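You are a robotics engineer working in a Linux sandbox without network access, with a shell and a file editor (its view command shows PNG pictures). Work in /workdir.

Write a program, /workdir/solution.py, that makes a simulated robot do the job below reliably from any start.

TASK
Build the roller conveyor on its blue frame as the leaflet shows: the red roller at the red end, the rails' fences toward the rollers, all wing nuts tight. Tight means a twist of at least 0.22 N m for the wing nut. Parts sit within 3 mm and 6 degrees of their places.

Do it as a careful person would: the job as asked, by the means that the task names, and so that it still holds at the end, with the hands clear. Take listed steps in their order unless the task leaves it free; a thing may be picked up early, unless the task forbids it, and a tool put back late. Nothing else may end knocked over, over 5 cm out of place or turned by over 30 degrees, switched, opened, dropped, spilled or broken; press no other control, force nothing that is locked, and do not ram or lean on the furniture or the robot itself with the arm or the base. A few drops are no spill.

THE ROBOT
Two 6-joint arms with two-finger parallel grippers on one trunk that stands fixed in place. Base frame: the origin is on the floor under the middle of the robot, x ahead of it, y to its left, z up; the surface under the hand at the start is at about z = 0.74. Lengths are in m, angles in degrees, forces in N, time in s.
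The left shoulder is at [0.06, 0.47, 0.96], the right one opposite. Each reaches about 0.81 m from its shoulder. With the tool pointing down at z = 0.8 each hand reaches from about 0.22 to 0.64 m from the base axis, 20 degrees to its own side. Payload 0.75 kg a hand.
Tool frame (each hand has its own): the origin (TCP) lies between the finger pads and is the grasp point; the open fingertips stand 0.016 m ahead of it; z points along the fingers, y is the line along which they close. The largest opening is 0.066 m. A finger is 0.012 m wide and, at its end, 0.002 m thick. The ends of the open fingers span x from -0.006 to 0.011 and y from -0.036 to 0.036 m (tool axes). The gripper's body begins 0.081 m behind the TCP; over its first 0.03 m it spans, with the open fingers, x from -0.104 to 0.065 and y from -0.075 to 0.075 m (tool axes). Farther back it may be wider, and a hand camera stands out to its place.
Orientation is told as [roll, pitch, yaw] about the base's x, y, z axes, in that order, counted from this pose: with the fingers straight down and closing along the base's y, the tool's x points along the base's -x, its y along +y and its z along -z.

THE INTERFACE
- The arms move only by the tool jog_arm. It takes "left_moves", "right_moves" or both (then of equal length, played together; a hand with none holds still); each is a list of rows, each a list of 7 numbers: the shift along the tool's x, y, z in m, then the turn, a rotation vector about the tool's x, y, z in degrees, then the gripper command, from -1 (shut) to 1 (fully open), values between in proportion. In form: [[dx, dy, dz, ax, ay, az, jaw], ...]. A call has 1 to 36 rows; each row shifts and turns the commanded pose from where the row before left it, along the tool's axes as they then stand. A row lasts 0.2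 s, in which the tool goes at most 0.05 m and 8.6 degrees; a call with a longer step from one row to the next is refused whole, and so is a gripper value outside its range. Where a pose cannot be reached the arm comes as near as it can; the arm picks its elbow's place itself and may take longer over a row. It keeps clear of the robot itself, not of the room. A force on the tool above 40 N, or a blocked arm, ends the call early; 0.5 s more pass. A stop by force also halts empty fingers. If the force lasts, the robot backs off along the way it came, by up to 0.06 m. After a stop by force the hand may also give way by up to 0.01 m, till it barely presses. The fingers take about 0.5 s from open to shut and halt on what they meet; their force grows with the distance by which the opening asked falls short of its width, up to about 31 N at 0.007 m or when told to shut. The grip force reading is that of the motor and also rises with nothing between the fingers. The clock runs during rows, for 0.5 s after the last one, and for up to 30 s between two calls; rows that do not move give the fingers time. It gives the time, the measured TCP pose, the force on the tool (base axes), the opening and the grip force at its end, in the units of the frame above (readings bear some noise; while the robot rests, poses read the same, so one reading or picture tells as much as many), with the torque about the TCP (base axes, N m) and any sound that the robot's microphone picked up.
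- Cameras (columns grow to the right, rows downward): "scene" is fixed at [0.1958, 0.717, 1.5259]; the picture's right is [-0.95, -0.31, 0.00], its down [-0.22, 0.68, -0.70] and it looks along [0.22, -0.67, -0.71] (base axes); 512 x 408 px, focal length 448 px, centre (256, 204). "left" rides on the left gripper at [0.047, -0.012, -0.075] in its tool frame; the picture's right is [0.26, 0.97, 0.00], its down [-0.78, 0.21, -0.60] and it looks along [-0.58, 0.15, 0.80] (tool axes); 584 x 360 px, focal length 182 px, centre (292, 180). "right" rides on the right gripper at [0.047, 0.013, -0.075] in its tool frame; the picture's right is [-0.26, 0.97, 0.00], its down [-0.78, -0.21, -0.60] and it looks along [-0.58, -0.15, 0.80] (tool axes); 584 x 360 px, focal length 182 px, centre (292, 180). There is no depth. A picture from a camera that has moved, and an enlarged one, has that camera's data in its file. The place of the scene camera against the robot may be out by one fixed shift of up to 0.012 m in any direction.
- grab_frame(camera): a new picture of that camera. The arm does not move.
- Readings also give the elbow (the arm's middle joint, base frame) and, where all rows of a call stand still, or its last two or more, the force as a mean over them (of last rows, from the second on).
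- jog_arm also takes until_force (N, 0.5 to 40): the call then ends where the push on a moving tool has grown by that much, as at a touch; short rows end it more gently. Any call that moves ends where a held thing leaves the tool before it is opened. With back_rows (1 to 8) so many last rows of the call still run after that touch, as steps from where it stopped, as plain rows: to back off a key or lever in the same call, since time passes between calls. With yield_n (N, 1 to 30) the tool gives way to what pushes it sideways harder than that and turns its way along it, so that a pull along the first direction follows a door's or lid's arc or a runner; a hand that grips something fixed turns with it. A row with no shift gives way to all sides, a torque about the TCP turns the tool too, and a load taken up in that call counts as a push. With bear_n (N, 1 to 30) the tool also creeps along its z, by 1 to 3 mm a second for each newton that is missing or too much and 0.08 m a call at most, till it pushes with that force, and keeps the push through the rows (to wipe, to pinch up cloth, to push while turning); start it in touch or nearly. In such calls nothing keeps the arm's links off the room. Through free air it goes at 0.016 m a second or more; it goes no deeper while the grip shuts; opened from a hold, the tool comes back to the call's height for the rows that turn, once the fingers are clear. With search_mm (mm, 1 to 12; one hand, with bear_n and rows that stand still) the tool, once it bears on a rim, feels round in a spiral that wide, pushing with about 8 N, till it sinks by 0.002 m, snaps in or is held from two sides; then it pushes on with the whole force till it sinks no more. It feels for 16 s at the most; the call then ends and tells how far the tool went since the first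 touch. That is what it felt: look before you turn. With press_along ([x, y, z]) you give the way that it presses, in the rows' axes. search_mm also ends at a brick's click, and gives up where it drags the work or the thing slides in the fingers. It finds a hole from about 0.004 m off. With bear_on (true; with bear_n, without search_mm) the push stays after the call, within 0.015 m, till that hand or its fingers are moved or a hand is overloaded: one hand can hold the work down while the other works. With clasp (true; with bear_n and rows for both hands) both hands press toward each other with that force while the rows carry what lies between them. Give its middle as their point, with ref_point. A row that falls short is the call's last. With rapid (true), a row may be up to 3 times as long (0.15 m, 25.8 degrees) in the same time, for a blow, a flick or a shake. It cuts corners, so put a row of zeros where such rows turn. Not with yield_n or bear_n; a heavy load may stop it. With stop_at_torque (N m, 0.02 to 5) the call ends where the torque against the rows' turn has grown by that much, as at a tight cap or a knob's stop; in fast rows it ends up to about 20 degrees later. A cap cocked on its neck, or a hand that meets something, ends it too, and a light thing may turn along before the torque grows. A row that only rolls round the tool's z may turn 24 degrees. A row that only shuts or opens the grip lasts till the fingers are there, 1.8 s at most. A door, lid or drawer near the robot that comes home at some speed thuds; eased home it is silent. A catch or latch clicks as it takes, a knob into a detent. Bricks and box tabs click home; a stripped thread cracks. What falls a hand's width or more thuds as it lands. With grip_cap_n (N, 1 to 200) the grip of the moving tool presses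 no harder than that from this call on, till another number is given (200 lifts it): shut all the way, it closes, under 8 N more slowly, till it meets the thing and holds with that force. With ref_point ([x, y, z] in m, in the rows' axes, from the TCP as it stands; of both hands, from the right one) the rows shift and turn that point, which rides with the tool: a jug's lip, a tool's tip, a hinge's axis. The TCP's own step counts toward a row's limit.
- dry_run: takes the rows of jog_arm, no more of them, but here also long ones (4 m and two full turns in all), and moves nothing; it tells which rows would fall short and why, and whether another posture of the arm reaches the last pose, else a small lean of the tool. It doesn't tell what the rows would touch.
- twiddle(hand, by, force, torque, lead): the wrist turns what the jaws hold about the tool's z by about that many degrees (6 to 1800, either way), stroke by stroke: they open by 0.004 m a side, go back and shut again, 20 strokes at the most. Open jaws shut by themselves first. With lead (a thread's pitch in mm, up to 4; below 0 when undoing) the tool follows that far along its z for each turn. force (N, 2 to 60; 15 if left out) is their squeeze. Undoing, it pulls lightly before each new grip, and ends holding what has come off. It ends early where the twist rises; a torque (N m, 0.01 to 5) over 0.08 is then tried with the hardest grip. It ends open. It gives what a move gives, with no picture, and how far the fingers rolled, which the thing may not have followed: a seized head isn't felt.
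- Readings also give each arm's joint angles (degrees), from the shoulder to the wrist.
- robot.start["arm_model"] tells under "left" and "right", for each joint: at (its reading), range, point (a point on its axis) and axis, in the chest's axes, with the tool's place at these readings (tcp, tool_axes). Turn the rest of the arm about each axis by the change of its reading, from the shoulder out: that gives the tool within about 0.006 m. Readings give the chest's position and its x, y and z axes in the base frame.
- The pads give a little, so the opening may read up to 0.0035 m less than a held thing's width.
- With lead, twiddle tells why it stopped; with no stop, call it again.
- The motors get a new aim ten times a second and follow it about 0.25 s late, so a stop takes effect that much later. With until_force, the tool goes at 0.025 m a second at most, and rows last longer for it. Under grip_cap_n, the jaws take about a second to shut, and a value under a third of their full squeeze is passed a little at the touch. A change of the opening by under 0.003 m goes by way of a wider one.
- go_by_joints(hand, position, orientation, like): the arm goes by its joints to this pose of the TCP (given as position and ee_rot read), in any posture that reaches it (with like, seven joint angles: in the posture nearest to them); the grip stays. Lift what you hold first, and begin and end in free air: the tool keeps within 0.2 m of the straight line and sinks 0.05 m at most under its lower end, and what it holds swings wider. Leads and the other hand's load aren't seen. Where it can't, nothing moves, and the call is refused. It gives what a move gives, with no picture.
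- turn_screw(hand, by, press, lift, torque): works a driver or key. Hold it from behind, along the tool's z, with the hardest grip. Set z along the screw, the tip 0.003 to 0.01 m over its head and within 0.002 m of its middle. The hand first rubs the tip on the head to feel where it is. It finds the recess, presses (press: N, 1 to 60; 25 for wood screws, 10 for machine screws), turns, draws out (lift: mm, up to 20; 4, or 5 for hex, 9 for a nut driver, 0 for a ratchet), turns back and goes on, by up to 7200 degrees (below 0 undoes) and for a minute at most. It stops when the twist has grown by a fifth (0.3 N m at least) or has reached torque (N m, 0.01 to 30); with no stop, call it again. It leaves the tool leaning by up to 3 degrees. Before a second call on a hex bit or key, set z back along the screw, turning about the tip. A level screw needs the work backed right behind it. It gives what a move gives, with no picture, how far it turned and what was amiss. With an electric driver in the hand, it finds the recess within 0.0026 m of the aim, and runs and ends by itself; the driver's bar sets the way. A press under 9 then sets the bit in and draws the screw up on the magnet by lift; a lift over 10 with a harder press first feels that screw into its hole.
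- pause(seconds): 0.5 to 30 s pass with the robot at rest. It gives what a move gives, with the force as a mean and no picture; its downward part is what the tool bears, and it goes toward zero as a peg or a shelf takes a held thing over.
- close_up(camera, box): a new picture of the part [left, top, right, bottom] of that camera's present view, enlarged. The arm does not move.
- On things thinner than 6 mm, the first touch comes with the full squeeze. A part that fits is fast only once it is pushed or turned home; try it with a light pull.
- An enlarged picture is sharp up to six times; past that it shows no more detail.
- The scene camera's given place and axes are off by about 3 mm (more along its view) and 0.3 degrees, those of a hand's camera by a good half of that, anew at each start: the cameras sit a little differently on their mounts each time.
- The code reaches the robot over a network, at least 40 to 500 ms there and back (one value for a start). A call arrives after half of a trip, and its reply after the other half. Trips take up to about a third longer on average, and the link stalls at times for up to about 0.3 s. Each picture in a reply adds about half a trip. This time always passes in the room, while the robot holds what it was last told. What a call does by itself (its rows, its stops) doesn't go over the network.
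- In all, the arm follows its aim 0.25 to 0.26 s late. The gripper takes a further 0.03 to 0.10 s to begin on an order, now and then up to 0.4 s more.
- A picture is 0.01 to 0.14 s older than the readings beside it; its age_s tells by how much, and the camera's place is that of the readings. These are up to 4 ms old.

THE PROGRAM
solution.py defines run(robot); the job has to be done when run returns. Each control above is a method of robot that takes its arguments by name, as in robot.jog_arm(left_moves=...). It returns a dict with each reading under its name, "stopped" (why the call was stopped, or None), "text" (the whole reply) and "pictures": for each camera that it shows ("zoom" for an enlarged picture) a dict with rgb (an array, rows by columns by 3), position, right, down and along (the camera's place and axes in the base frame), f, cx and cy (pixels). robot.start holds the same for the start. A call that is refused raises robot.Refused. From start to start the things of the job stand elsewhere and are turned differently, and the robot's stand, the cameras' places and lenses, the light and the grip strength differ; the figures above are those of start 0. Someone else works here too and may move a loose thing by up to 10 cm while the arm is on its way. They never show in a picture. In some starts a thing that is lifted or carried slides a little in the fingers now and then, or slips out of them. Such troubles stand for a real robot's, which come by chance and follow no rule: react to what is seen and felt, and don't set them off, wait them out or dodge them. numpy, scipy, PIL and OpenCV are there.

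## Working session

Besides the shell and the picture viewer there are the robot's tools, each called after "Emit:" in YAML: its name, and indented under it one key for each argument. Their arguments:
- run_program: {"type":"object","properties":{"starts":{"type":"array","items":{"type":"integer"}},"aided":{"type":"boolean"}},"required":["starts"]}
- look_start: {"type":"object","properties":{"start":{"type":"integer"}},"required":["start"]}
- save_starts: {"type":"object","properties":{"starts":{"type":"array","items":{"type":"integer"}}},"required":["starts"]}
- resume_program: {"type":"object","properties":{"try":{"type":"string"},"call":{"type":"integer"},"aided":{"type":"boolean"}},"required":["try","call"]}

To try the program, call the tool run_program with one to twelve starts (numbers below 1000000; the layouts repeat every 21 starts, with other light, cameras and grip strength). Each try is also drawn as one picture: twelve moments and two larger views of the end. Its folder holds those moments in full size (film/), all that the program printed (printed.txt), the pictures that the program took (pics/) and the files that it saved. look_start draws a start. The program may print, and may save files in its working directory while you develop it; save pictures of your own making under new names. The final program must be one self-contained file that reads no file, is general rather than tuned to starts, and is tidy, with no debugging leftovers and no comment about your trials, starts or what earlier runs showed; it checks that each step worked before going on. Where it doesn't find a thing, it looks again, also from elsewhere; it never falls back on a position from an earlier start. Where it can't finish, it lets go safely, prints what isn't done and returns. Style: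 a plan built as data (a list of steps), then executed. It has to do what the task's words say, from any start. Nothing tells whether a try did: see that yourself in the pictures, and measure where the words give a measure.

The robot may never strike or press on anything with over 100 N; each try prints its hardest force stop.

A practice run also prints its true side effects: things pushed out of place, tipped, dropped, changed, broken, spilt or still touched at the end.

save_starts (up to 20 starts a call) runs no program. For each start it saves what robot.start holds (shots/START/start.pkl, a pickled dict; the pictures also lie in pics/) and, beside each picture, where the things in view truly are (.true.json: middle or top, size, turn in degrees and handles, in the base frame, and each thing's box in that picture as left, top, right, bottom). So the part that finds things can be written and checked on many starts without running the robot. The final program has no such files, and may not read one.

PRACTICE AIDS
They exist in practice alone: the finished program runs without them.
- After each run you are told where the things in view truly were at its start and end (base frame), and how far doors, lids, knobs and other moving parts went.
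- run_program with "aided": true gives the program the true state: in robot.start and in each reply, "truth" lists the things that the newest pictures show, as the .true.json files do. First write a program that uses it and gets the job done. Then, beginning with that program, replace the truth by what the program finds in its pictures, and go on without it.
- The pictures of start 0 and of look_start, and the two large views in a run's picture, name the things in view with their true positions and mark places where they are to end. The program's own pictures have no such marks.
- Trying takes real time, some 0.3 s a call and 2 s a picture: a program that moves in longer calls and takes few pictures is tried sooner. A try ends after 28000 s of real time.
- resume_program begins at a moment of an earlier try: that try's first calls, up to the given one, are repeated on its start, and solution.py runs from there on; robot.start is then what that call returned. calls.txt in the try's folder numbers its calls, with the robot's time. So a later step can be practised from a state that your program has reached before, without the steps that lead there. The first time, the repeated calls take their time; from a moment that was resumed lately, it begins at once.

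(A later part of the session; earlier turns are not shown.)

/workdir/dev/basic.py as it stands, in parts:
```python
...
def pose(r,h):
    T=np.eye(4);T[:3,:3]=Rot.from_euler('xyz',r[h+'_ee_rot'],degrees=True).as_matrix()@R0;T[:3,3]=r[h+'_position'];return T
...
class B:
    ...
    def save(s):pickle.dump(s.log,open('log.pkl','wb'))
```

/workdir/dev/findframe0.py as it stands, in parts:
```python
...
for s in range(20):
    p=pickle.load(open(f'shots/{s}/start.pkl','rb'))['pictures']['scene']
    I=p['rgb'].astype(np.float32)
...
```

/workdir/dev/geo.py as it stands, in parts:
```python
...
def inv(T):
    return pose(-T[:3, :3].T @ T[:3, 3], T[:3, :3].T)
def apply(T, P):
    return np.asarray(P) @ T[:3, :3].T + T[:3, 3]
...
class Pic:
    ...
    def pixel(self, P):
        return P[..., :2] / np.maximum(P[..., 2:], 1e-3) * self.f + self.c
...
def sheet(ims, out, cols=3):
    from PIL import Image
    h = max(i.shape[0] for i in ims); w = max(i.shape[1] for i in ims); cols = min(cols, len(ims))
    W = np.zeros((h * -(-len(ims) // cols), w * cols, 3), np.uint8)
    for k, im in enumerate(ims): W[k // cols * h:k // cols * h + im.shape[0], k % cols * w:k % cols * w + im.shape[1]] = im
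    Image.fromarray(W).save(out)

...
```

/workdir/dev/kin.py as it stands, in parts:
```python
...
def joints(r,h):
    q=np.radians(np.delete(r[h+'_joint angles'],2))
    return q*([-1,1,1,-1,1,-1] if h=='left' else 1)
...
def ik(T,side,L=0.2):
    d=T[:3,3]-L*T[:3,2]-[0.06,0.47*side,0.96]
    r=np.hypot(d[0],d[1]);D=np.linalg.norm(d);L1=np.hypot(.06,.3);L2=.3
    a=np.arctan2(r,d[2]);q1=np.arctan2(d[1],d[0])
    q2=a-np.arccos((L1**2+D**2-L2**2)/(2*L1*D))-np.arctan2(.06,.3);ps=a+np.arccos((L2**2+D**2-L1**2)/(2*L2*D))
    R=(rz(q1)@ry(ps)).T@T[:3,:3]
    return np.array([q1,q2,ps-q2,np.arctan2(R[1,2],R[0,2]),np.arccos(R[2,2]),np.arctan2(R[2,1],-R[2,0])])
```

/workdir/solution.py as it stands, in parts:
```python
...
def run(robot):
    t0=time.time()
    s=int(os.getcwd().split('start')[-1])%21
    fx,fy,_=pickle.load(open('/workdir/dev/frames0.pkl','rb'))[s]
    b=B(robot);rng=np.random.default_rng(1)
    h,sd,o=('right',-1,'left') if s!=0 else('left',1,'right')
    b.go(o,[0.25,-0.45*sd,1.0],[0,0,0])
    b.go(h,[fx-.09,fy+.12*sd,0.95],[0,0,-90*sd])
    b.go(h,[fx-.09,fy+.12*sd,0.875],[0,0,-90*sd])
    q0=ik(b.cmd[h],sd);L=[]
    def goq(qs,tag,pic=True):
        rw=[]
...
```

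View /tmp/m.png

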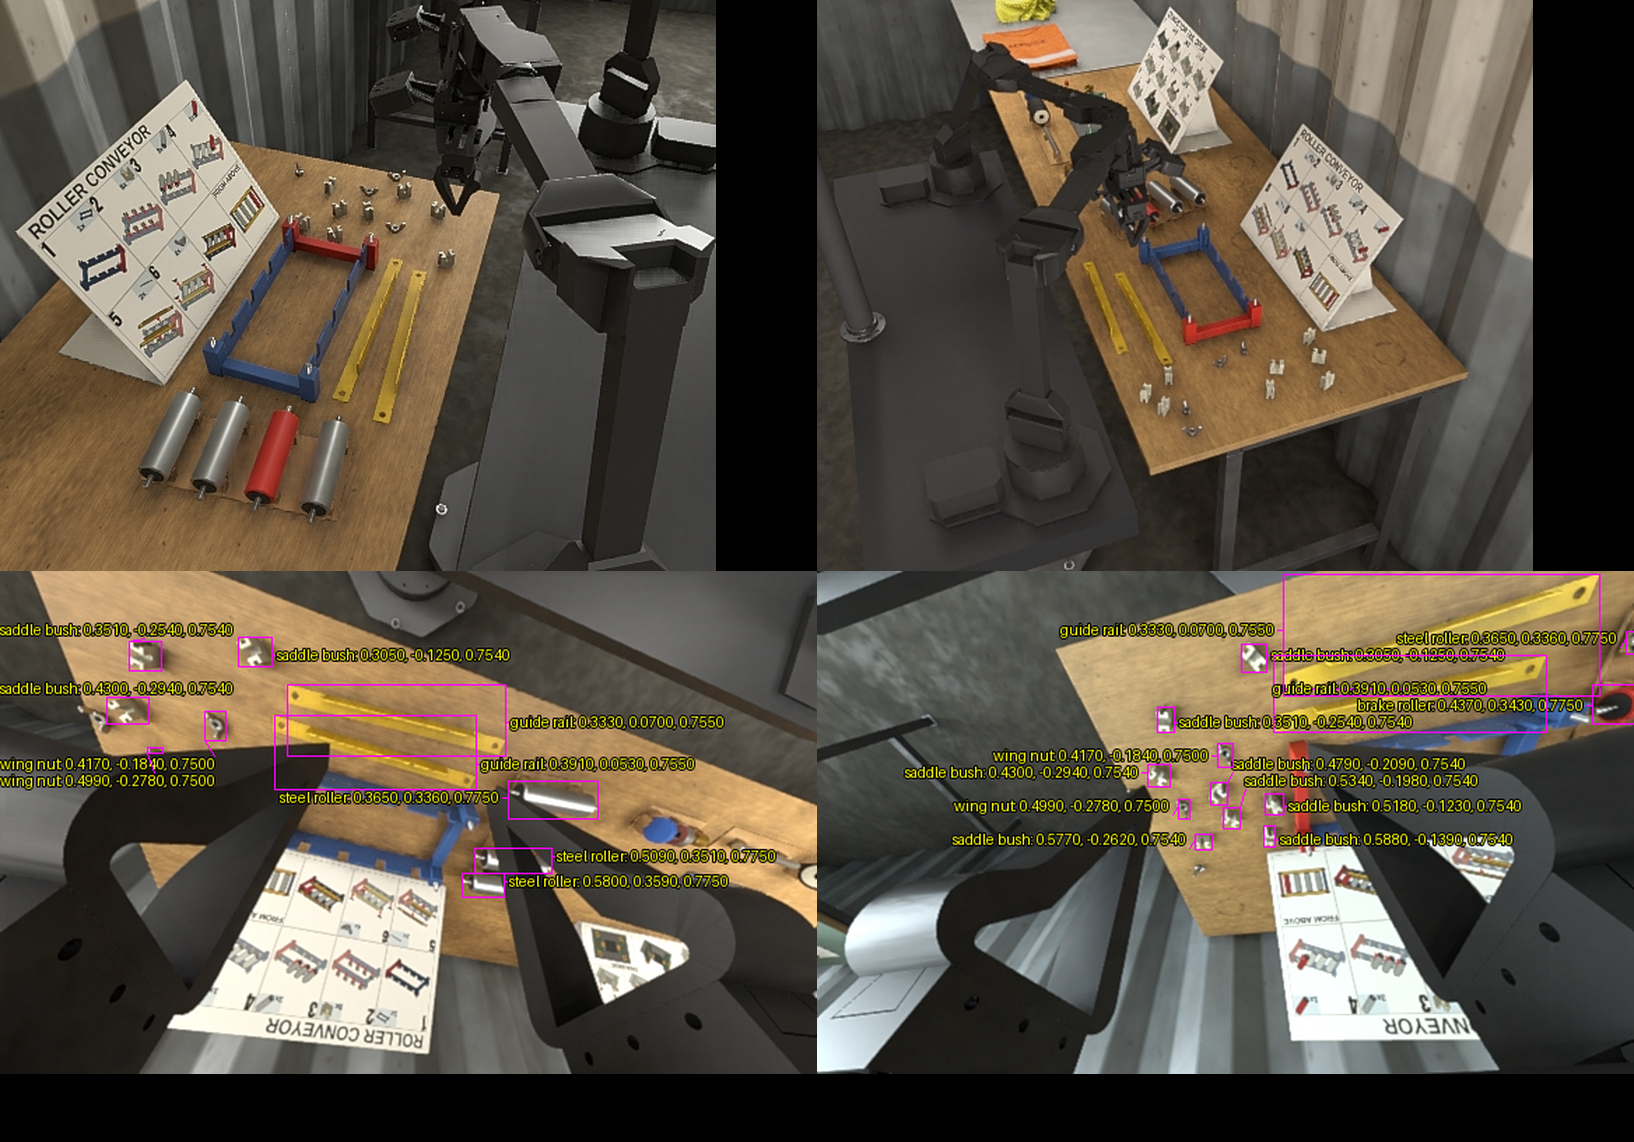

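```bash
cd /workdir/dev; cat > /tmp/a.py <<'E'
import sys;sys.path.insert(0,'/workdir/dev')
from basic import *
from kin import *
np.set_printoptions(precision=2,suppress=True,linewidth=200)
h,sd,L,st=pickle.load(open('/workdir/runs/007_start6/id.pkl','rb'))
q0=L[0]['qs'][-1]
for e in L[:48]:
    q=ik(pose(e['read'],h),sd)
    print(e['tag'][:3],'%.1f'%e['read']['clock'],np.degrees(e['qs'][-1]-q0)[[0]] if e['tag']=='stair' else np.degrees(e['qs'][-1]-q0) if e['tag']=='step' else '',np.degrees(q-q0))
print(L[3]['read']['text'])
print({k:v for k,v in st.items() if k not in('pictures','text')}['arm_model']['right'])
E
python /tmp/a.py
```

```text
sta 10.0 [0.] [ 0.18 -0.21 -0.81  0.27  0.54 -0.03]
sta 11.7 [0.25] [ 0.17 -0.22 -0.05  0.24  0.21 -0.03]
sta 13.5 [0.5] [ 0.19 -0.08 -0.1   0.67  0.58  0.22]
sta 15.3 [0.75] [ 0.2  -0.2   0.43  1.1   0.62  0.15]
sta 17.0 [1.] [ 0.64 -0.19  0.76  1.06  0.97  0.71]
sta 18.8 [1.25] [ 0.67 -0.25  0.86  1.28  1.16  0.76]
sta 20.4 [1.] [ 0.71 -0.28  0.81  1.27  1.39  0.71]
sta 22.2 [0.75] [ 0.73 -0.32  0.77  1.    0.88  0.73]
sta 23.9 [0.5] [ 0.71 -0.27  0.61  1.    0.99  0.71]
sta 25.7 [0.25] [ 0.61 -0.29  0.28  0.34  0.66  0.68]
sta 27.4 [0.] [ 0.36 -0.24  0.19  0.23  0.14  0.37]
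sta 29.3 [-0.25] [ 0.04  0.2  -0.3   0.    0.1   0.04]
sta 31.1 [-0.5] [-0.16  0.47 -0.62 -0.19 -0.37 -0.18]
sta 33.0 [-0.75] [-0.38  0.6  -0.61 -0.42 -0.45 -0.4 ]
sta 34.7 [-1.] [-0.67  0.78 -0.89 -0.45 -0.85 -0.68]
sta 36.6 [-1.25] [-0.99  1.07 -1.12 -0.69 -0.87 -0.9 ]
sta 38.5 [-1.] [-0.97  1.15 -1.29 -0.74 -0.99 -0.86]
sta 40.3 [-0.75] [-0.94  1.08 -0.85 -0.77 -1.07 -0.81]
sta 42.1 [-0.5] [-0.93  1.06 -0.78 -0.3  -0.46 -0.9 ]
sta 43.8 [-0.25] [-0.55  1.06 -0.51 -0.25 -0.36 -0.64]
sta 45.5 [0.] [-0.47  0.98 -0.27  0.11 -0.27 -0.62]
sta 47.2 [0.25] [-0.11  0.8   0.06  0.32 -0.06 -0.24]
sta 49.0 [0.5] [0.24 0.63 0.13 0.53 0.55 0.43]
sta 50.8 [0.75] [0.46 0.54 0.3  0.8  1.05 0.55]
sta 52.5 [1.] [0.71 0.32 0.3  1.19 1.35 0.84]
sta 54.3 [1.25] [ 0.96 -0.07  0.79  1.27  1.33  0.96]
sta 56.0 [1.] [ 0.99 -0.23  0.91  1.28  1.23  0.98]
sta 57.7 [0.75] [ 0.98 -0.15  0.72  1.    0.9   0.98]
sta 59.5 [0.5] [ 0.92 -0.22  0.61  1.01  0.79  1.01]
sta 61.2 [0.25] [ 0.72 -0.24  0.53  0.4   0.59  0.46]
sta 62.9 [0.] [ 0.35 -0.1  -0.18  0.36  0.66  0.11]
hol 64.8  [ 0.34  0.07 -0.45  0.36  0.76  0.09]
hol 65.8  [ 0.32  0.1  -0.5   0.36  0.78  0.08]
hol 67.0  [ 0.31  0.11 -0.52  0.36  0.79  0.07]
hol 68.0  [ 0.3   0.13 -0.55  0.36  0.8   0.06]
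hol 69.2  [ 0.27  0.12 -0.56  0.36  0.82  0.03]
hol 70.4  [ 0.25  0.12 -0.56  0.36  0.82  0.01]
cen 71.5  [ 0.26  0.15 -0.71  0.34  1.08  0.02]
cen 72.7  [ 0.3   0.13 -0.68  0.34  1.07  0.06]
cen 74.4  [ 0.3   0.15 -0.73  0.34  1.1   0.06]
cen 75.5  [ 0.3   0.16 -0.78  0.34  1.13  0.07]
cen 77.3  [ 0.3   0.19 -0.82  0.34  1.15  0.07]
cen 78.5  [ 0.34  0.15 -0.77  0.27  1.07  0.13]
cen 80.3  [ 0.34  0.17 -0.81  0.27  1.08  0.13]
cen 81.5  [ 0.33  0.22 -0.9   0.27  1.12  0.12]
ste 83.2 [-0.23 -0.73 -0.67 -0.68  0.74  0.6 ] [ 0.11  0.17 -1.04 -0.2   1.42  0.09]
ste 85.0 [-0.29 -0.64 -0.67  0.31  1.2   0.55] [ 0.08  0.13 -1.05  0.19  1.43  0.4 ]
ste 86.7 [-0.89  0.88 -0.46 -0.16  1.18 -0.57] [-0.58  0.88 -1.13  0.25  1.76 -0.27]
clock: 15.3
left_position: [0.2502, 0.449, 0.9959]
left_ee_rot: [-1.0, -0.1, 0.2]
left_ft_force: [3.1, -1.1, 1.2]
left_moment: [0.05, 0.07, 0.08]
left_opening: 0.066
left_finger_force: 0.0
left_joint angles: [5.2, -31.3, 0.0, 131.1, 1.0, 80.0, 5.2]
left_elbow: [-0.0446, 0.4796, 1.2458]
right_position: [0.4074, -0.1649, 0.8746]
right_ee_rot: [1.3, -0.2, 89.6]
right_ft_force: [5.0, 3.9, -0.3]
right_moment: [0.03, -0.11, 0.02]
right_opening: 0.066
right_finger_force: 0.0
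right_joint angles: [40.9, 27.7, 0.0, 86.7, 1.1, 66.6, -49.2]
right_elbow: [0.2052, -0.3458, 1.1976]
right joints allow a turn about the tool's z of: [220.0, -120.0]
chest position: [-0.0, 0.0001, 0.9599]
chest axes: [[1.0, 0.0, 0.0], [0.0, 1.0, 0.0], [0.0, 0.0, 1.0]]
{'at': [49.89, 5.21, 0.0, 81.82, 0.06, 94.12, 49.67], 'range': [[-175.0, 175.0], [-104.0, 70.0], [0.0, 0.0], [2.0, 178.0], [-175.0, 175.0], [-105.0, 126.0], [-175.0, 175.0]], 'point': [[0.06, -0.47, -0.0481], [0.06, -0.47, 0.0], [0.06, -0.47, 0.0], [0.1158, -0.4038, 0.2934], [0.2444, -0.251, 0.3037], [0.3088, -0.1747, 0.3089], [0.3073, -0.1762, 0.2042]], 'axis': [[0.0, 0.0, 1.0], [-0.7648, 0.6443, 0.0], [0.0, 0.0, 0.0], [-0.7648, 0.6443, 0.0], [0.6434, 0.7638, 0.0518], [-0.7648, 0.6442, 0.0011], [-0.0138, -0.0146, -0.9998]], 'slides': [False, False, False, False, False, False, False], 'tcp': [0.3061, -0.1776, 0.1092], 'tool_axes': [[-0.9999, -0.003, 0.013], [-0.0032, 0.9999, -0.0146], [-0.013, -0.0146, -0.9998]]}
```

```bash
cd /workdir; cat > /tmp/a.py <<'E'
import sys;sys.path.insert(0,'/workdir/dev')
import pickle,numpy as np,cv2,json
from geo import *
F=pickle.load(open('/workdir/dev/frames0.pkl','rb'))
ims=[]
X,Y=np.meshgrid(np.arange(.85,.15,-.004),np.arange(.95,-.65,-.004),indexing='ij')
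for s in range(20):
    d=pickle.load(open(f'shots/{s}/start.pkl','rb'))
    best=None
    for c in('scene',):
        p=Pic(d['pictures'][c]);P=apply(inv(p.T),np.stack([X,Y,X*0+.745],-1));im=cv2.remap(p.rgb,p.pixel(P).astype(np.float32),None,cv2.INTER_LINEAR)
    for sd in(1,-1):cv2.circle(im,(int((.95-.47*sd)/.004),int((.85-.06)/.004)),int(.59/.004),(0,255,0),1)
    cv2.putText(im,str(s),(3,15),0,.5,(255,255,0),2)
    ims.append(im);print(s,np.round(F[s],2),end='; ')
sheet(ims,'/tmp/m.png',4)
E
python /tmp/a.py
```

```text
0 [0.51 0.08 0.01]; 1 [0.52 0.08 0.01]; 2 [ 0.51  0.08 -0.01]; 3 [0.52 0.07 0.01]; 4 [0.53 0.09 0.  ]; 5 [ 0.53 -0.03  0.03]; 6 [ 0.5  -0.05  0.01]; 7 [ 0.51 -0.02 -0.09]; 8 [ 0.48  0.15 -0.06]; 9 [ 0.51 -0.04  0.02]; 10 [ 0.52 -0.04 -0.  ]; 11 [0.51 0.06 0.  ]; 12 [ 0.57 -0.03  0.  ]; 13 [ 0.52 -0.05 -0.02]; 14 [ 0.5  -0.03 -0.02]; 15 [ 0.52 -0.02  0.01]; 16 [0.53 0.13 0.01]; 17 [0.52 0.11 0.01]; 18 [0.51 0.08 0.  ]; 19 [0.58 0.02 0.01]; 
```

View /tmp/m.png

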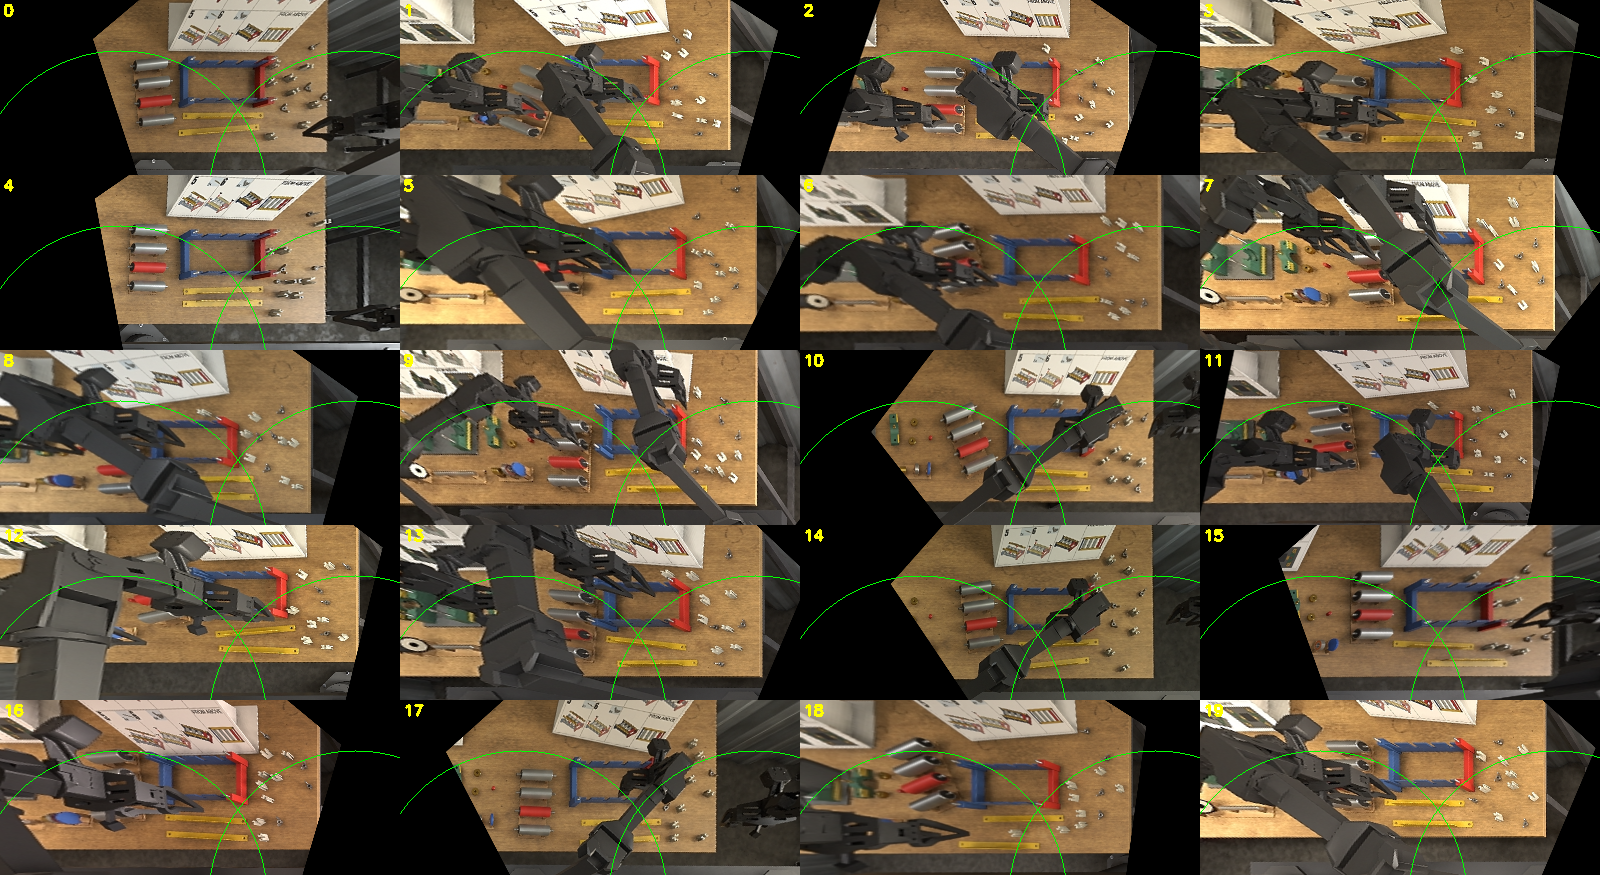

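```bash
mkdir -p /workdir/src; cd /workdir/src; cat > a_geometry.py <<'E'
"""Builds the roller conveyor on its blue frame with two arms and their hand cameras.

Lengths are in mm and angles in radians. Places are in the base frame, with z = 0 on the table.
"""
from collections import namedtuple
from itertools import product

import cv2
import numpy as np
from scipy.spatial import ConvexHull
from scipy.spatial.transform import Rotation

DEG = np.pi / 180
TABLE_Z = 740.0
UP = np.array([0.0, 0.0, 1.0])


class Trouble(Exception):
    """Something did not work out; the step that met it may be tried again."""


# ---------------------------------------------------------------- poses

def pose(x=0.0, y=0.0, z=0.0, turn=(0, 0, 0)):
    """A 4 x 4 pose from a shift and a rotation vector."""
    T = np.eye(4)
    T[:3, :3] = cv2.Rodrigues(np.array(turn, float))[0]
    T[:3, 3] = x, y, z
    return T


def rx(angle):
    return pose(turn=(angle, 0, 0))


def ry(angle):
    return pose(turn=(0, angle, 0))


def rz(angle):
    return pose(turn=(0, 0, angle))


def inv(T):
    back = np.eye(4)
    back[:3, :3] = T[:3, :3].T
    back[:3, 3] = -T[:3, 3] @ T[:3, :3]
    return back


def apply(T, points):
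    return np.asarray(points) @ T[:3, :3].T + T[:3, 3]


def moved(T, by):
    """T shifted by by[:3] and turned by by[3:], both in its own axes."""
    return T @ pose(*by[:3], turn=by[3:])


def between(A, B):
    """The six numbers that move A to B."""
    T = inv(A) @ B
    return np.r_[T[:3, 3], Rotation.from_matrix(T[:3, :3]).as_rotvec()]


def raised(T, height):
    return pose(z=height) @ T


def norm(v):
    return np.linalg.norm(v, axis=-1)


def unit(v):
    return v / (norm(v)[..., None] + 1e-12)


def swing(a, b):
    """The shortest turn that takes direction a to direction b."""
    axis = np.cross(a, b)
    return pose(turn=unit(axis) * np.arctan2(norm(axis), np.dot(a, b)))


def adjoint(T):
    """Maps a small motion in the axes of T to the same motion about the world's origin."""
    A = np.zeros((6, 6))
    A[:3, :3] = A[3:, 3:] = T[:3, :3]
    A[:3, 3:] = np.cross(T[:3, 3], T[:3, :3].T).T
    return A


def ramp(value, zero, one):
    return np.clip((value - zero) / (one - zero), 0, 1)


# ---------------------------------------------------------------- shapes

class Shape:
    """A union of convex solids, with sample points along its edges and along the rims of its holes."""

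    def __init__(self, solids, spacing, rims=()):
        self.solids = [np.array(solid, float) for solid in solids]
        self.corners = np.vstack(self.solids)
        self.middle = (self.corners.min(0) + self.corners.max(0)) / 2
        self.radius = norm(self.corners - self.middle).max()
        planes, self.first_plane, rows = [], [], []
        for solid in self.solids:
            hull = ConvexHull(solid)
            self.first_plane.append(len(planes))
            planes += list(np.unique(hull.equations.round(6), axis=0))
            for (i, k), j in np.ndenumerate(hull.neighbors):
                n1, n2 = hull.equations[[i, j], :3]
                if j > i and n1 @ n2 < 0.9995:
                    a, b = solid[np.delete(hull.simplices[i], k)]
                    count = max(1, round(norm(b - a) / spacing))
                    rows += [(a + (b - a) * (m + 0.5) / count, unit(b - a), n1, n2) for m in range(count)]
        for rim in map(np.array, rims):
            rows += [((a + b) / 2, unit(b - a), UP, UP) for a, b in zip(rim, np.roll(rim, 1, 0))]
        self.planes = np.array(planes, np.float32)
        rows = np.array(rows)
        for face in (2, 3):
            rows = rows[self.distance(rows[:, 0] + 0.2 * rows[:, face]) > 0.05]
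        self.points, self.along, self.face1, self.face2 = rows.transpose(1, 0, 2)
        bend = (self.face1 * self.face2).sum(1)
        self.sharp = (bend < 0.6) | (bend > 0.9999)

    def heights(self, points):
        return np.float32(points) @ self.planes[:, :3].T + self.planes[:, 3]

    def distance(self, points):
        """A lower bound of each point's distance from the shape; below zero inside it."""
        return np.maximum.reduceat(self.heights(points), self.first_plane, axis=1).min(1)

    def hides(self, points, eye, grown):
        """Which points lie behind the shape, made thicker by `grown`, as seen from the eye."""
        a, b = self.heights(points) - grown, self.heights(eye) - grown
        crossing = a / np.where(a == b, 1e-6, a - b)
        enter = np.where(a > 0, np.where(b > 0, 2, crossing), 0)
        leave = np.where((a <= 0) & (b > 0), crossing, 1)
        return (np.maximum.reduceat(enter, self.first_plane, axis=1)
                < np.minimum.reduceat(leave, self.first_plane, axis=1)).any(1)


BOTH = (-1, 1)
NOTCH_X, NOTCH_YS = 69.9, (-105, -35, 35, 105)
STUD_X, STUD_Y, STUD_TOP = 76.0, 148.0, 75.5
FRAME_TOP, RAIL_THICKNESS = 58.0, 3.0


def box(xs, ys, zs):
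    return list(product(xs, ys, zs))


def about(middle, half):
    return middle - half, middle + half


def ring(radius, z, count=24, x=0, y=0):
    return [(x + radius * np.cos(a), y + radius * np.sin(a), z) for a in np.arange(count) * 2 * np.pi / count]


def frame_shape():
    """x runs across the conveyor and y along it, with the red end at -y."""
    solids = [box(about(0, STUD_X), about(end * 147.9, 9.9), (5.7, 25.5)) for end in BOTH]
    for side, end in product(BOTH, BOTH):
        x, y = side * 75.8, end * 147.9
        solids.append(box(about(x, 11.65), about(y, 11.35), (0, FRAME_TOP - 0.15)))
        stud = (16, side * STUD_X, end * STUD_Y)
        solids.append(ring(4, 57, *stud) + ring(4, STUD_TOP - 1, *stud) + ring(3.5, STUD_TOP, *stud))
    cuts = [-137] + [y for notch in NOTCH_YS for y in about(notch, 9.4)] + [137]
    for x in about(0, NOTCH_X):
        solids.append(box(about(x, 2.5), about(0, 137), (10.5, 34)))
        for a, b in zip(cuts[::2], cuts[1::2]):
            solids.append(box(about(x, 2.5), (a, b), (33, 56)) + box(about(x, 1.8), (a + 0.7, b - 0.7), [FRAME_TOP]))
    return Shape(solids, 3)


def bush_shape():
    """x runs along the side plate that it sits on, y along the axle."""
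    solids = []
    for ys, half, z0 in (((-7.05, -3.05), 13, 0), ((3.05, 7.05), 13, 0), ((-3.5, 3.5), 9, 4)):
        solids.append(box(about(0, half), ys, (z0, 13.35)))
        prong = ((4.45, z0), (half, z0), (half, 27.3), (5.55, 27.3), (4.45, 25.4))
        solids += [[(side * x, y, z) for x, z in prong for y in ys] for side in BOTH]
    for side, start in product(BOTH, (0, 30, 60)):
        arc = [(4.45 * np.sin(a * DEG), 17.8 - 4.45 * np.cos(a * DEG)) for a in (start, start + 30)]
        solids.append([(side * x, y, z) for x, z in arc + [(5.5, 12.3)] for y in about(0, 7.05)])
    return Shape(solids, 1.5)


def roller_shape():
    """The axle runs along x."""
    return Shape([[(z, x, y) for x, y, z in ring(radius, -half, count) + ring(radius, half, count)]
                  for radius, half, count in ((20, 59, 40), (4, 78, 16))], 3)


def rail_shape():
    """x runs along the rail, and the fence stands at +y."""
    solids = [box(about(0, 160), about(0, 12), (0, RAIL_THICKNESS)), box(about(0, 108), (9, 12), (0, 30))]
    return Shape(solids, 3, [ring(4.85, RAIL_THICKNESS, x=x) for x in about(0, STUD_Y)])


def nut_shape():
    """The wings stand out along x."""
    wing = ((6.5, 0), (19.2, 13.1), (18.1, 20), (13, 20), (6.5, 10.7))
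    solids = [[(side * x, y, z) for x, z in wing for y in about(0, 1.55)] for side in BOTH]
    return Shape(solids + [ring(7.2, 0) + ring(8, 0.8) + ring(8, 10.2) + ring(7.2, 11)], 1.5, [ring(4.2, 11)])


def finger_shape(side):
    """One finger in tool axes, with the gripper shut."""
    def slab(outline):
        return [(x, side * (0.07 + 0.1 * (16.6 - z) + out), z) for x, z, thick in outline for out in (0, thick)]
    waist = [(19.7, -40, 21.1), (-21.7, -40, 21.1)]
    knuckle = [(x, z, 19) for x, z, _ in ring(7.9, 0, 16, 23, -53.4)]
    return Shape([slab(waist + [(8.63, 16.6, 1.1), (-1.74, 16.6, 1.1)]),
                  slab(waist + knuckle + [(-27.3, -56, 21.1), (-27.3, -68, 21.1)])], 2)


FINGERS = [finger_shape(side) for side in BOTH]
FINGERTIP = np.array([3.45, 0, 16.6])
PALM = Shape([box((-104, 65), about(0, 75), (-130, -81)), box((35, 65), about(0, 32), (-90, -61))], 15)

E
cat > c_belief.py <<'E'

# ---------------------------------------------------------------- where things are

class Belief:
    """A Kalman filter over the joints' offsets, the cameras' mounts and the poses of all things."""

    def __init__(self):
        self.nodes, self.cov = [], np.zeros((0, 0))

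    def add(self, node):
        self.nodes.append(node)
        self.cov = np.pad(self.cov, (0, 6))
        return slice(len(self.cov) - 6, len(self.cov))

    def blur(self, node, cov, kept=1.0):
        """Keeps that share of what is known about the node and adds doubt."""
        self.cov[node.slot] *= kept
        self.cov[:, node.slot] *= kept
        self.cov[node.slot, node.slot] += cov

    def predict(self, camera, node):
        """The node's pose in the camera's axes, its derivative by the state and its covariance."""
        T = node.world()
        A = adjoint(inv(T)) @ (node.motions() - camera.motions())
        return inv(camera.world()) @ T, A, A @ self.cov @ A.T

    def update(self, camera, node, seen, information):
        """Takes in that the camera has seen the node at that pose."""
        done = np.zeros(len(self.cov))
        for _ in range(3):
            T, A, S = self.predict(camera, node)
            gain = self.cov @ A.T @ information @ np.linalg.inv(S @ information + np.eye(6))
            change = gain @ (between(T, seen) + A @ done) - done
            done += change
            for other in self.nodes:
                other.nudge(change[other.slot])
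        self.cov -= gain @ (A @ self.cov)
        self.cov = (self.cov + self.cov.T) / 2


def variances(spread):
    """A covariance from three deviations in mm and three in degrees."""
    return np.diag((np.array(spread) * [1, 1, 1, DEG, DEG, DEG]) ** 2)


class Node:
    """An uncertain pose, fixed to its parent or, with none, to the table."""

    def __init__(self, belief, parent=None, T=None, spread=0.0, shape=None):
        self.belief, self.slot, self.shape = belief, belief.add(self), shape
        self.put(parent, pose() if T is None else T, spread)

    def put(self, parent, T, spread):
        self.parent, self.T = parent, T
        self.loosen(spread, kept=0)

    def loosen(self, spread, kept=1.0):
        """Adds doubt, given in the parent's axes."""
        B = np.kron(np.eye(2), self.T[:3, :3].T)
        self.belief.blur(self, B @ variances(spread) @ B.T, kept)

    def world(self):
        return self.parent.world() @ self.T if self.parent else self.T

    def motions(self):
        J = self.parent.motions() if self.parent else np.zeros((6, len(self.belief.cov)))
        J[:, self.slot] = self.own_motions()
        return J

    def own_motions(self):
        return adjoint(self.world())

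    def nudge(self, by):
        self.T = moved(self.T, by)

E
cat > d_arm.py <<'E'

# ---------------------------------------------------------------- arms

UPPER_ARM, ELBOW_JOG, FOREARM, HAND = 300.0, 60.0, 300.0, 200.0
JOINT_AXES = (2, 1, 1, 2, 1, 2)
LINKS = (pose(), pose(ELBOW_JOG, 0, UPPER_ARM), pose(z=FOREARM), pose(), pose(), pose(z=HAND))
JOINT_MIN = np.array([-120, -80, 15, -100, 15, -166]) * DEG
JOINT_MAX = np.array([120, 67.5, 150, 100, 118, 166]) * DEG
LONGEST_REACH = 596.0
WIDEST = 66.0


def chain(shoulder, q):
    """The tool's pose and each joint's motion about the world's origin."""
    T, motions = pose(*shoulder), np.zeros((6, 6))
    places = np.zeros((6, 3))
    for j, (axis, link) in enumerate(zip(JOINT_AXES, LINKS)):
        places[j], motions[3:, j] = T[:3, 3], T[:3, axis]
        T = T @ pose(turn=np.eye(3)[axis] * q[j]) @ link
    motions[:3] = np.cross(places, motions[3:].T).T
    return T, motions


def joints_for(shoulder, T):
    """Joint angles for one tool pose or a stack of them, and how far the wrist would be from the shoulder."""
    wrist = T[..., :3, 3] - HAND * T[..., :3, 2] - shoulder
    reach = norm(wrist)
    span, upper = np.clip(reach, 50, LONGEST_REACH), np.hypot(UPPER_ARM, ELBOW_JOG)
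    slope, waist = np.arccos(wrist[..., 2] / reach), np.arctan2(wrist[..., 1], wrist[..., 0])
    lift = slope - np.arccos((upper ** 2 + span ** 2 - FOREARM ** 2) / (2 * upper * span))
    lift = lift - np.arctan2(ELBOW_JOG, UPPER_ARM)
    pitch = slope + np.arccos((FOREARM ** 2 + span ** 2 - upper ** 2) / (2 * FOREARM * span))
    R = Rotation.from_euler("ZY", np.stack([waist, pitch], -1)).inv().as_matrix() @ T[..., :3, :3]
    return np.stack([waist, lift, pitch - lift, np.arctan2(R[..., 1, 2], R[..., 0, 2]),
                     np.arccos(R[..., 2, 2]), np.arctan2(R[..., 2, 1], -R[..., 2, 0])], -1), reach


class Joints(Node):
    """The tool's pose by the joints' readings and their offsets."""

    def __init__(self, belief, shoulder):
        self.shoulder, self.reading, self.offset = shoulder, np.zeros(6), np.zeros(6)
        super().__init__(belief)
        belief.blur(self, np.diag((np.array([1.2, 1, 1, 3.5, 2.5, 3]) * DEG) ** 2))

    def own_motions(self):
        return self.axes

    def nudge(self, by):
        self.offset = self.offset + by
        self.T, self.axes = chain(self.shoulder, self.reading + self.offset)


class Arm:
    """Moves one arm by its joints, leading each by the slack that its friction gives it."""

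    WOBBLE = np.array([0.5, 0.5, 0.5, 0.12, 0.12, 0.12])
    SAG = np.array([0, 0.4, 0, 0, 0, 0]) * DEG

    def __init__(self, robot, belief, name):
        self.robot, self.name = robot, name
        self.side = 1 if name == "left" else -1
        self.shoulder = np.array([60, 470 * self.side, 960 - TABLE_Z])
        self.joints = Joints(belief, self.shoulder)
        self.tool = Node(belief, self.joints, spread=self.WOBBLE)
        self.fingers = [Node(belief, self.tool, shape=shape) for shape in FINGERS]
        self.read(robot.start)
        picture = robot.start["pictures"][name]
        u, _, vt = np.linalg.svd(np.c_[picture["right"], picture["down"], picture["along"]])
        lens = pose(*(np.array(picture["position"]) * 1000 - TABLE_Z * UP))
        lens[:3, :3] = u @ vt
        self.camera = Node(belief, self.tool, inv(self.tool.world()) @ lens, (2, 2, 2, 0.25, 0.25, 0.25))
        self.whole_view = Picture(picture)
        self.slack = np.array([0.35, 0.8, 0.5, 0.25, 0.25, 0.3]) * DEG
        self.aim, self.jaw, self.held = self.joints.reading, WIDEST, None

    @property
    def q(self):
        return self.joints.reading + self.joints.offset

    def read(self, reply):
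        T = pose(*(np.array(reply[self.name + "_position"]) * 1000 - TABLE_Z * UP))
        T[:3, :3] = Rotation.from_euler("xyz", reply[self.name + "_ee_rot"], degrees=True).as_matrix() * [-1, 1, -1]
        reading = joints_for(self.shoulder, T)[0]
        kept = 0.99 * np.exp(-norm(reading - self.joints.reading) / (30 * DEG))
        self.tool.T = moved(pose(), kept * between(pose(), self.tool.T))
        self.tool.loosen(self.WOBBLE * np.sqrt(1 - kept ** 2), kept)
        self.joints.reading = reading
        self.joints.nudge(0)
        self.reply, self.opening = reply, reply[self.name + "_opening"] * 1000
        for side, finger in zip(BOTH, self.fingers):
            finger.put(self.tool, pose(y=side * self.opening / 2), (0.05, 0.2, 0.05, 0.05, 0.05, 0.05))

    def solve(self, T):
        return joints_for(self.shoulder, T @ inv(self.tool.T))[0]

    def strain(self, T):
        """How awkward tool poses are for this arm: infinite where it cannot work in them."""
        q, reach = joints_for(self.shoulder, T)
        able = ((q > JOINT_MIN) & (q < JOINT_MAX)).all(-1) & (reach < LONGEST_REACH - 4)
        lean = np.arccos(np.clip(-T[..., 2, 2], -1, 1))
        cost = (lean / (30 * DEG)) ** 2 + ramp(reach, 550, 590) ** 2 + 0.3 * (q[..., 5] / np.pi) ** 2
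        return np.where(able, cost, np.inf)

    def send(self, aims, jaws, **options):
        """Plays one row for each aim. Tells why the robot stopped early, if it did."""
        for first in range(0, len(aims), 36):
            rows, at = [], chain(self.shoulder, self.aim)[0]
            for self.aim, self.jaw in zip(aims[first:first + 36], jaws[first:first + 36]):
                to = chain(self.shoulder, self.aim)[0]
                rows.append([*(between(at, to) / [1000, 1000, 1000, DEG, DEG, DEG]).tolist(),
                             float(np.clip(2 * self.jaw / WIDEST - 1, -1, 1))])
                at = to
            self.read(self.robot.jog_arm(**{self.name + "_moves": rows}, **options))
            if self.reply["stopped"]:
                self.aim = self.joints.reading - self.SAG
                return self.reply["stopped"]
        return None

    def glide(self, path, jaw=None, speed=40.0, touching=False):
        """Goes through a list of joint angles, at `speed` mm a row at most."""
        aims, at, aim = [], self.q, self.aim
        for goal in path:
            lead = self.slack * np.clip((goal - at) / (0.1 * DEG), -1, 1)
            end = goal - self.joints.offset - self.SAG + lead
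            axes = chain(self.shoulder, (at + goal) / 2)
            twist = adjoint(inv(axes[0])) @ axes[1] @ (end - aim)
            count = int(max(norm(twist[:3]) / speed, norm(twist[3:]) / (7 * DEG))) + 1
            aims += list(np.linspace(aim, end, count + 1)[1:])
            last, at, aim = at, goal, end
        if count > 1:
            aims.insert(-1, 0.7 * aims[-1] + 0.3 * aims[-2])
        aims.append(aims[-1])
        stopped = self.send(aims, [self.jaw if jaw is None else jaw] * len(aims))
        if not (touching or stopped):
            went = self.q - last
            lead = np.clip(self.aim + self.SAG - self.joints.reading, -self.slack, self.slack)
            self.aim = self.joints.reading - self.SAG + np.where(abs(went) > 0.2 * DEG, self.slack * np.sign(went), lead)
        return stopped

    def grip(self, width, **options):
        return self.send([self.aim] * 3, [width] * 3, **options)

E
cat > e_vision.py <<'E'

# ---------------------------------------------------------------- pictures

class Picture:
    """A camera's picture with its lens."""

    def __init__(self, picture):
        self.rgb, self.f = picture["rgb"], picture["f"]
        self.centre = np.array([picture["cx"], picture["cy"]]) - 0.5
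        self.size = np.array(self.rgb.shape[1::-1])
        self.blurs = {}

    def blurred(self, scale):
        if scale not in self.blurs:
            self.blurs[scale] = cv2.GaussianBlur(np.float32(self.rgb), (0, 0), 0.7 * scale)
        return self.blurs[scale]

    def pixels(self, points):
        return points[..., :2] / np.maximum(points[..., 2:], 1) * self.f + self.centre

    def contains(self, pixels, border=3):
        return ((pixels > border) & (pixels < self.size - 1 - border)).all(-1)

E
cat > /workdir/build.sh <<'E'
#!/bin/sh
cd /workdir/src && cat [a-z]_*.py > /workdir/dev/conv.py
E
chmod +x /workdir/build.sh; /workdir/build.sh; cd /workdir/dev; python -c "
import time;t=time.time()
from conv import *
for f in(frame_shape,bush_shape,roller_shape,rail_shape,nut_shape):s=f();print(len(s.points),len(s.planes),time.time()-t)
sh=np.array([60,-470,220.])
for r in(500,540,560,570,580,590,596):
  for z,l in((30,0),(80,0),(150,0),(60,30),(30,45)):
    T=pose(60+r+200*np.sin(l*DEG),-470,z)@ry(np.pi-l*DEG);q,D=joints_for(sh,T);print(r,z,l,(q/DEG).round(0)[[1,2,4]],D.round(),end=' | ')
  print()
"
```

```text
2800 284 0.3377528190612793
560 90 0.3507845401763916
1864 60 0.37070751190185547
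693 12 0.3771779537200928
412 88 0.3845856189727783
500 30 0 [44. 80. 56.] 500.0 | 500 80 0 [38. 79. 63.] 504.0 | 500 150 0 [33. 74. 73.] 517.0 | 500 60 30 [43. 80. 27.] 500.0 | 500 30 45 [51. 79.  5.] 502.0 | 
540 30 0 [51. 65. 64.] 540.0 | 540 80 0 [46. 64. 70.] 543.0 | 540 150 0 [42. 58. 80.] 555.0 | 540 60 30 [51. 65. 34.] 540.0 | 540 30 45 [58. 64. 13.] 542.0 | 
560 30 0 [55. 56. 68.] 560.0 | 560 80 0 [51. 55. 74.] 563.0 | 560 150 0 [47. 48. 84.] 575.0 | 560 60 30 [55. 56. 39.] 560.0 | 560 30 45 [62. 55. 18.] 562.0 | 
570 30 0 [58. 51. 71.] 570.0 | 570 80 0 [54. 49. 77.] 573.0 | 570 150 0 [51. 42. 87.] 585.0 | 570 60 30 [58. 51. 41.] 570.0 | 570 30 45 [65. 50. 21.] 572.0 | 
580 30 0 [61. 45. 74.] 580.0 | 580 80 0 [57. 43. 80.] 583.0 | 580 150 0 [55. 34. 91.] 594.0 | 580 60 30 [61. 45. 44.] 580.0 | 580 30 45 [67. 44. 24.] 582.0 | 
590 30 0 [65. 38. 78.] 590.0 | 590 80 0 [61. 35. 84.] 593.0 | 590 150 0 [56. 32. 92.] 604.0 | 590 60 30 [64. 38. 48.] 590.0 | 590 30 45 [71. 36. 28.] 592.0 | 
596 30 0 [67. 32. 80.] 596.0 | 596 80 0 [63. 32. 85.] 599.0 | 596 150 0 [56. 32. 92.] 610.0 | 596 60 30 [67. 32. 51.] 596.0 | 596 30 45 [73. 32. 30.] 598.0 | 
```

```bash
cd /workdir; ls runs/007_start0 runs/007_start0/pics | head -24; head -5 runs/007_start0/calls.txt | cut -c1-200; grep -n grab runs/007_start0/calls.txt | head -3; df -h /workdir /tmp; du -sh runs; cat runs/006_start0/pics/*zoom.json | head -c 600; ls runs/006_start0/pics | head -12
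```

```text
runs/007_start0:
calls.txt
film
film.png
id.pkl
pics
printed.txt
solution.py

runs/007_start0/pics:
000_left.json
000_left.png
000_right.json
000_right.png
000_scene.json
000_scene.png
006_left.json
006_left.png
008_left.json
008_left.png
010_left.json
010_left.png
012_left.json
012_left.png
1 2.5 s jog_arm
2 5.9 s jog_arm
3 7.2 s jog_arm
4 8.0 s jog_arm
5 8.0 s grab_frame
5:5 8.0 s grab_frame
7:7 8.9 s grab_frame
9:9 9.7 s grab_frame
Filesystem      Size  Used Avail Use% Mounted on
/dev/vda        252G  1.9G   80G   3% /
/dev/vda        252G  1.9G   80G   3% /
364M	runs
{"position": [0.3094, -0.2279, 0.8789], "right": [0.4798, 0.8773, 0.0147], "down": [0.6979, -0.3917, 0.5997], "along": [0.5318, -0.2775, -0.8001], "f": 638.0, "cx": 315.6, "cy": 352.2, "age_s": 0.042}{"position": [0.3413, -0.2376, 0.8897], "right": [0.4623, 0.8806, -0.1035], "down": [0.8744, -0.4336, 0.2178], "along": [0.1469, -0.1911, -0.9706], "f": 638.4, "cx": 269.9, "cy": 243.4, "age_s": 0.027}{"position": [0.2658, -0.2159, 0.84], "right": [0.45, 0.8812, 0.145], "down": [0.3042, -0.3039, 0.9028], "along": [0.8396, -0.3622, -0.4048], "f": 637.9, "cx": 329.8, "cy": 386.2, "age_s": 0.043}{"po000_left.json
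000_left.png
000_right.json
000_right.png
000_scene.json
000_scene.png
005_right.json
005_right.png
006_zoom.json
006_zoom.png
008_right.json
008_right.png
```

```bash
cd /workdir/src; cat > /workdir/dev/rec.py <<'E'
"""dev only: records calls, replays logs"""
import pickle, glob, os, time, numpy as np
from PIL import Image
class Rec:
    def __init__(s,robot):
        s.robot=robot;s.start=robot.start;s.Refused=robot.Refused;s.n=0;s.f=open('calls.pkl','wb')
        s.put(('start',0,{},robot.start))
    def put(s,e):pickle.dump(e,s.f);s.f.flush()
    def note(s,kind,**kw):s.put((kind,s.n,kw,None))
    def __getattr__(s,name):
        if name.startswith('__'):raise AttributeError(name)
        def call(**kw):
            r=getattr(s.robot,name)(**kw);s.n+=1
            if 'clock' in r:s.clock=r['clock']
            lean={k:v for k,v in r.items() if k!='pictures'}
            lean['pictures']={c:{k:v for k,v in p.items() if k!='rgb'} for c,p in (r.get('pictures') or {}).items()}
            s.put((name,s.n,kw,lean));return r
        return call
def load(run):
    L=[];f=open(f'/workdir/runs/{run}/calls.pkl','rb')
    while 1:
        try:L.append(pickle.load(f))
        except Exception:return L
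def rgb(run,n):
    g=[f for k in(n+1,) for f in glob.glob(f'/workdir/runs/{run}/pics/{k:03d}_*.png')]
    return np.array(Image.open(g[0]).convert('RGB'))
def picture(run,e):
    return {**list(e[3]['pictures'].values())[0],'rgb':rgb(run,e[1])}
def sheet(ims,out='/tmp/m.png',cols=3):
    h=max(i.shape[0] for i in ims);w=max(i.shape[1] for i in ims);cols=min(cols,len(ims))
    W=np.zeros((h*-(-len(ims)//cols),w*cols,3),np.uint8)
    for k,im in enumerate(ims):W[k//cols*h:k//cols*h+im.shape[0],k%cols*w:k%cols*w+im.shape[1]]=im
    Image.fromarray(W).save(out)
E
cat > /workdir/solution.py <<'E'
import os;os.environ['OMP_NUM_THREADS']='1'
import sys;sys.path.insert(0,'/workdir/dev')
from conv import *
from rec import Rec
def viewpoint(arm,target,distance,yaw=0):
    out=unit((np.array(target)-arm.shoulder)*[1,1,0])
    back=pose(*-(arm.camera.T[:3,3]+distance*unit(np.array([-.2,0,1]))))
    Ts=np.array([pose(*target,turn=np.cross(out,UP)*l*DEG)@rz((yaw-15*arm.side)*DEG)@ry(np.pi)@back for l in range(-10,45,5)])
    c=arm.strain(Ts);print(target,c.min().round(2),c.argmin()*5-10,Ts[c.argmin()][:3,3].round())
    return Ts[c.argmin()]
def zoom(robot,arm,P,k):
    u,v=arm.whole_view.pixels(apply(inv(arm.camera.world()),np.array(P,float)));w,h=292/k,180/k;u=np.clip(u,w,584-w);v=np.clip(v,h,360-h)
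    robot.close_up(camera=arm.name,box=[float(u-w),float(v-h),float(u+w),float(v+h)])
def run(robot):
    robot=Rec(robot);b=Belief();arms=[Arm(robot,b,n) for n in('left','right')]
    park=lambda a:a.glide([np.array([20*a.side,-30,115,0,90,0])*DEG])
    park(arms[0])
    for a in arms[::-1]:
        for x,y in((500,40),(330,120),(300,450),(500,350),(660,330),(650,60)):
            a.glide([a.solve(viewpoint(a,(x,y*a.side,0),340))])
            robot.grab_frame(camera=a.name)
            robot.pause(seconds=.5)
        for (x,y),yaw,jaw in(((440,40),0,14),((470,90),-75,40),((430,60),75,3)):
            a.glide([a.solve(viewpoint(a,(x,y*a.side,0),240,yaw*a.side))],jaw)
            robot.grab_frame(camera=a.name)
            zoom(robot,a,apply(a.tool.world(),[10,0,-15]),2)
            robot.pause(seconds=.5)
        rng=np.random.default_rng(1);q0=a.q
        for k in range(10):
            q=q0+rng.normal(0,1.5,6)*DEG
            for j in range(3):
                q1,aim=a.q,a.aim;a.glide([q]);robot.note('servo',arm=a.name,q1=q1,q=q,q2=a.q,j=j)
        a.jaw=66;park(a)
E
```

```text
(no output)
```

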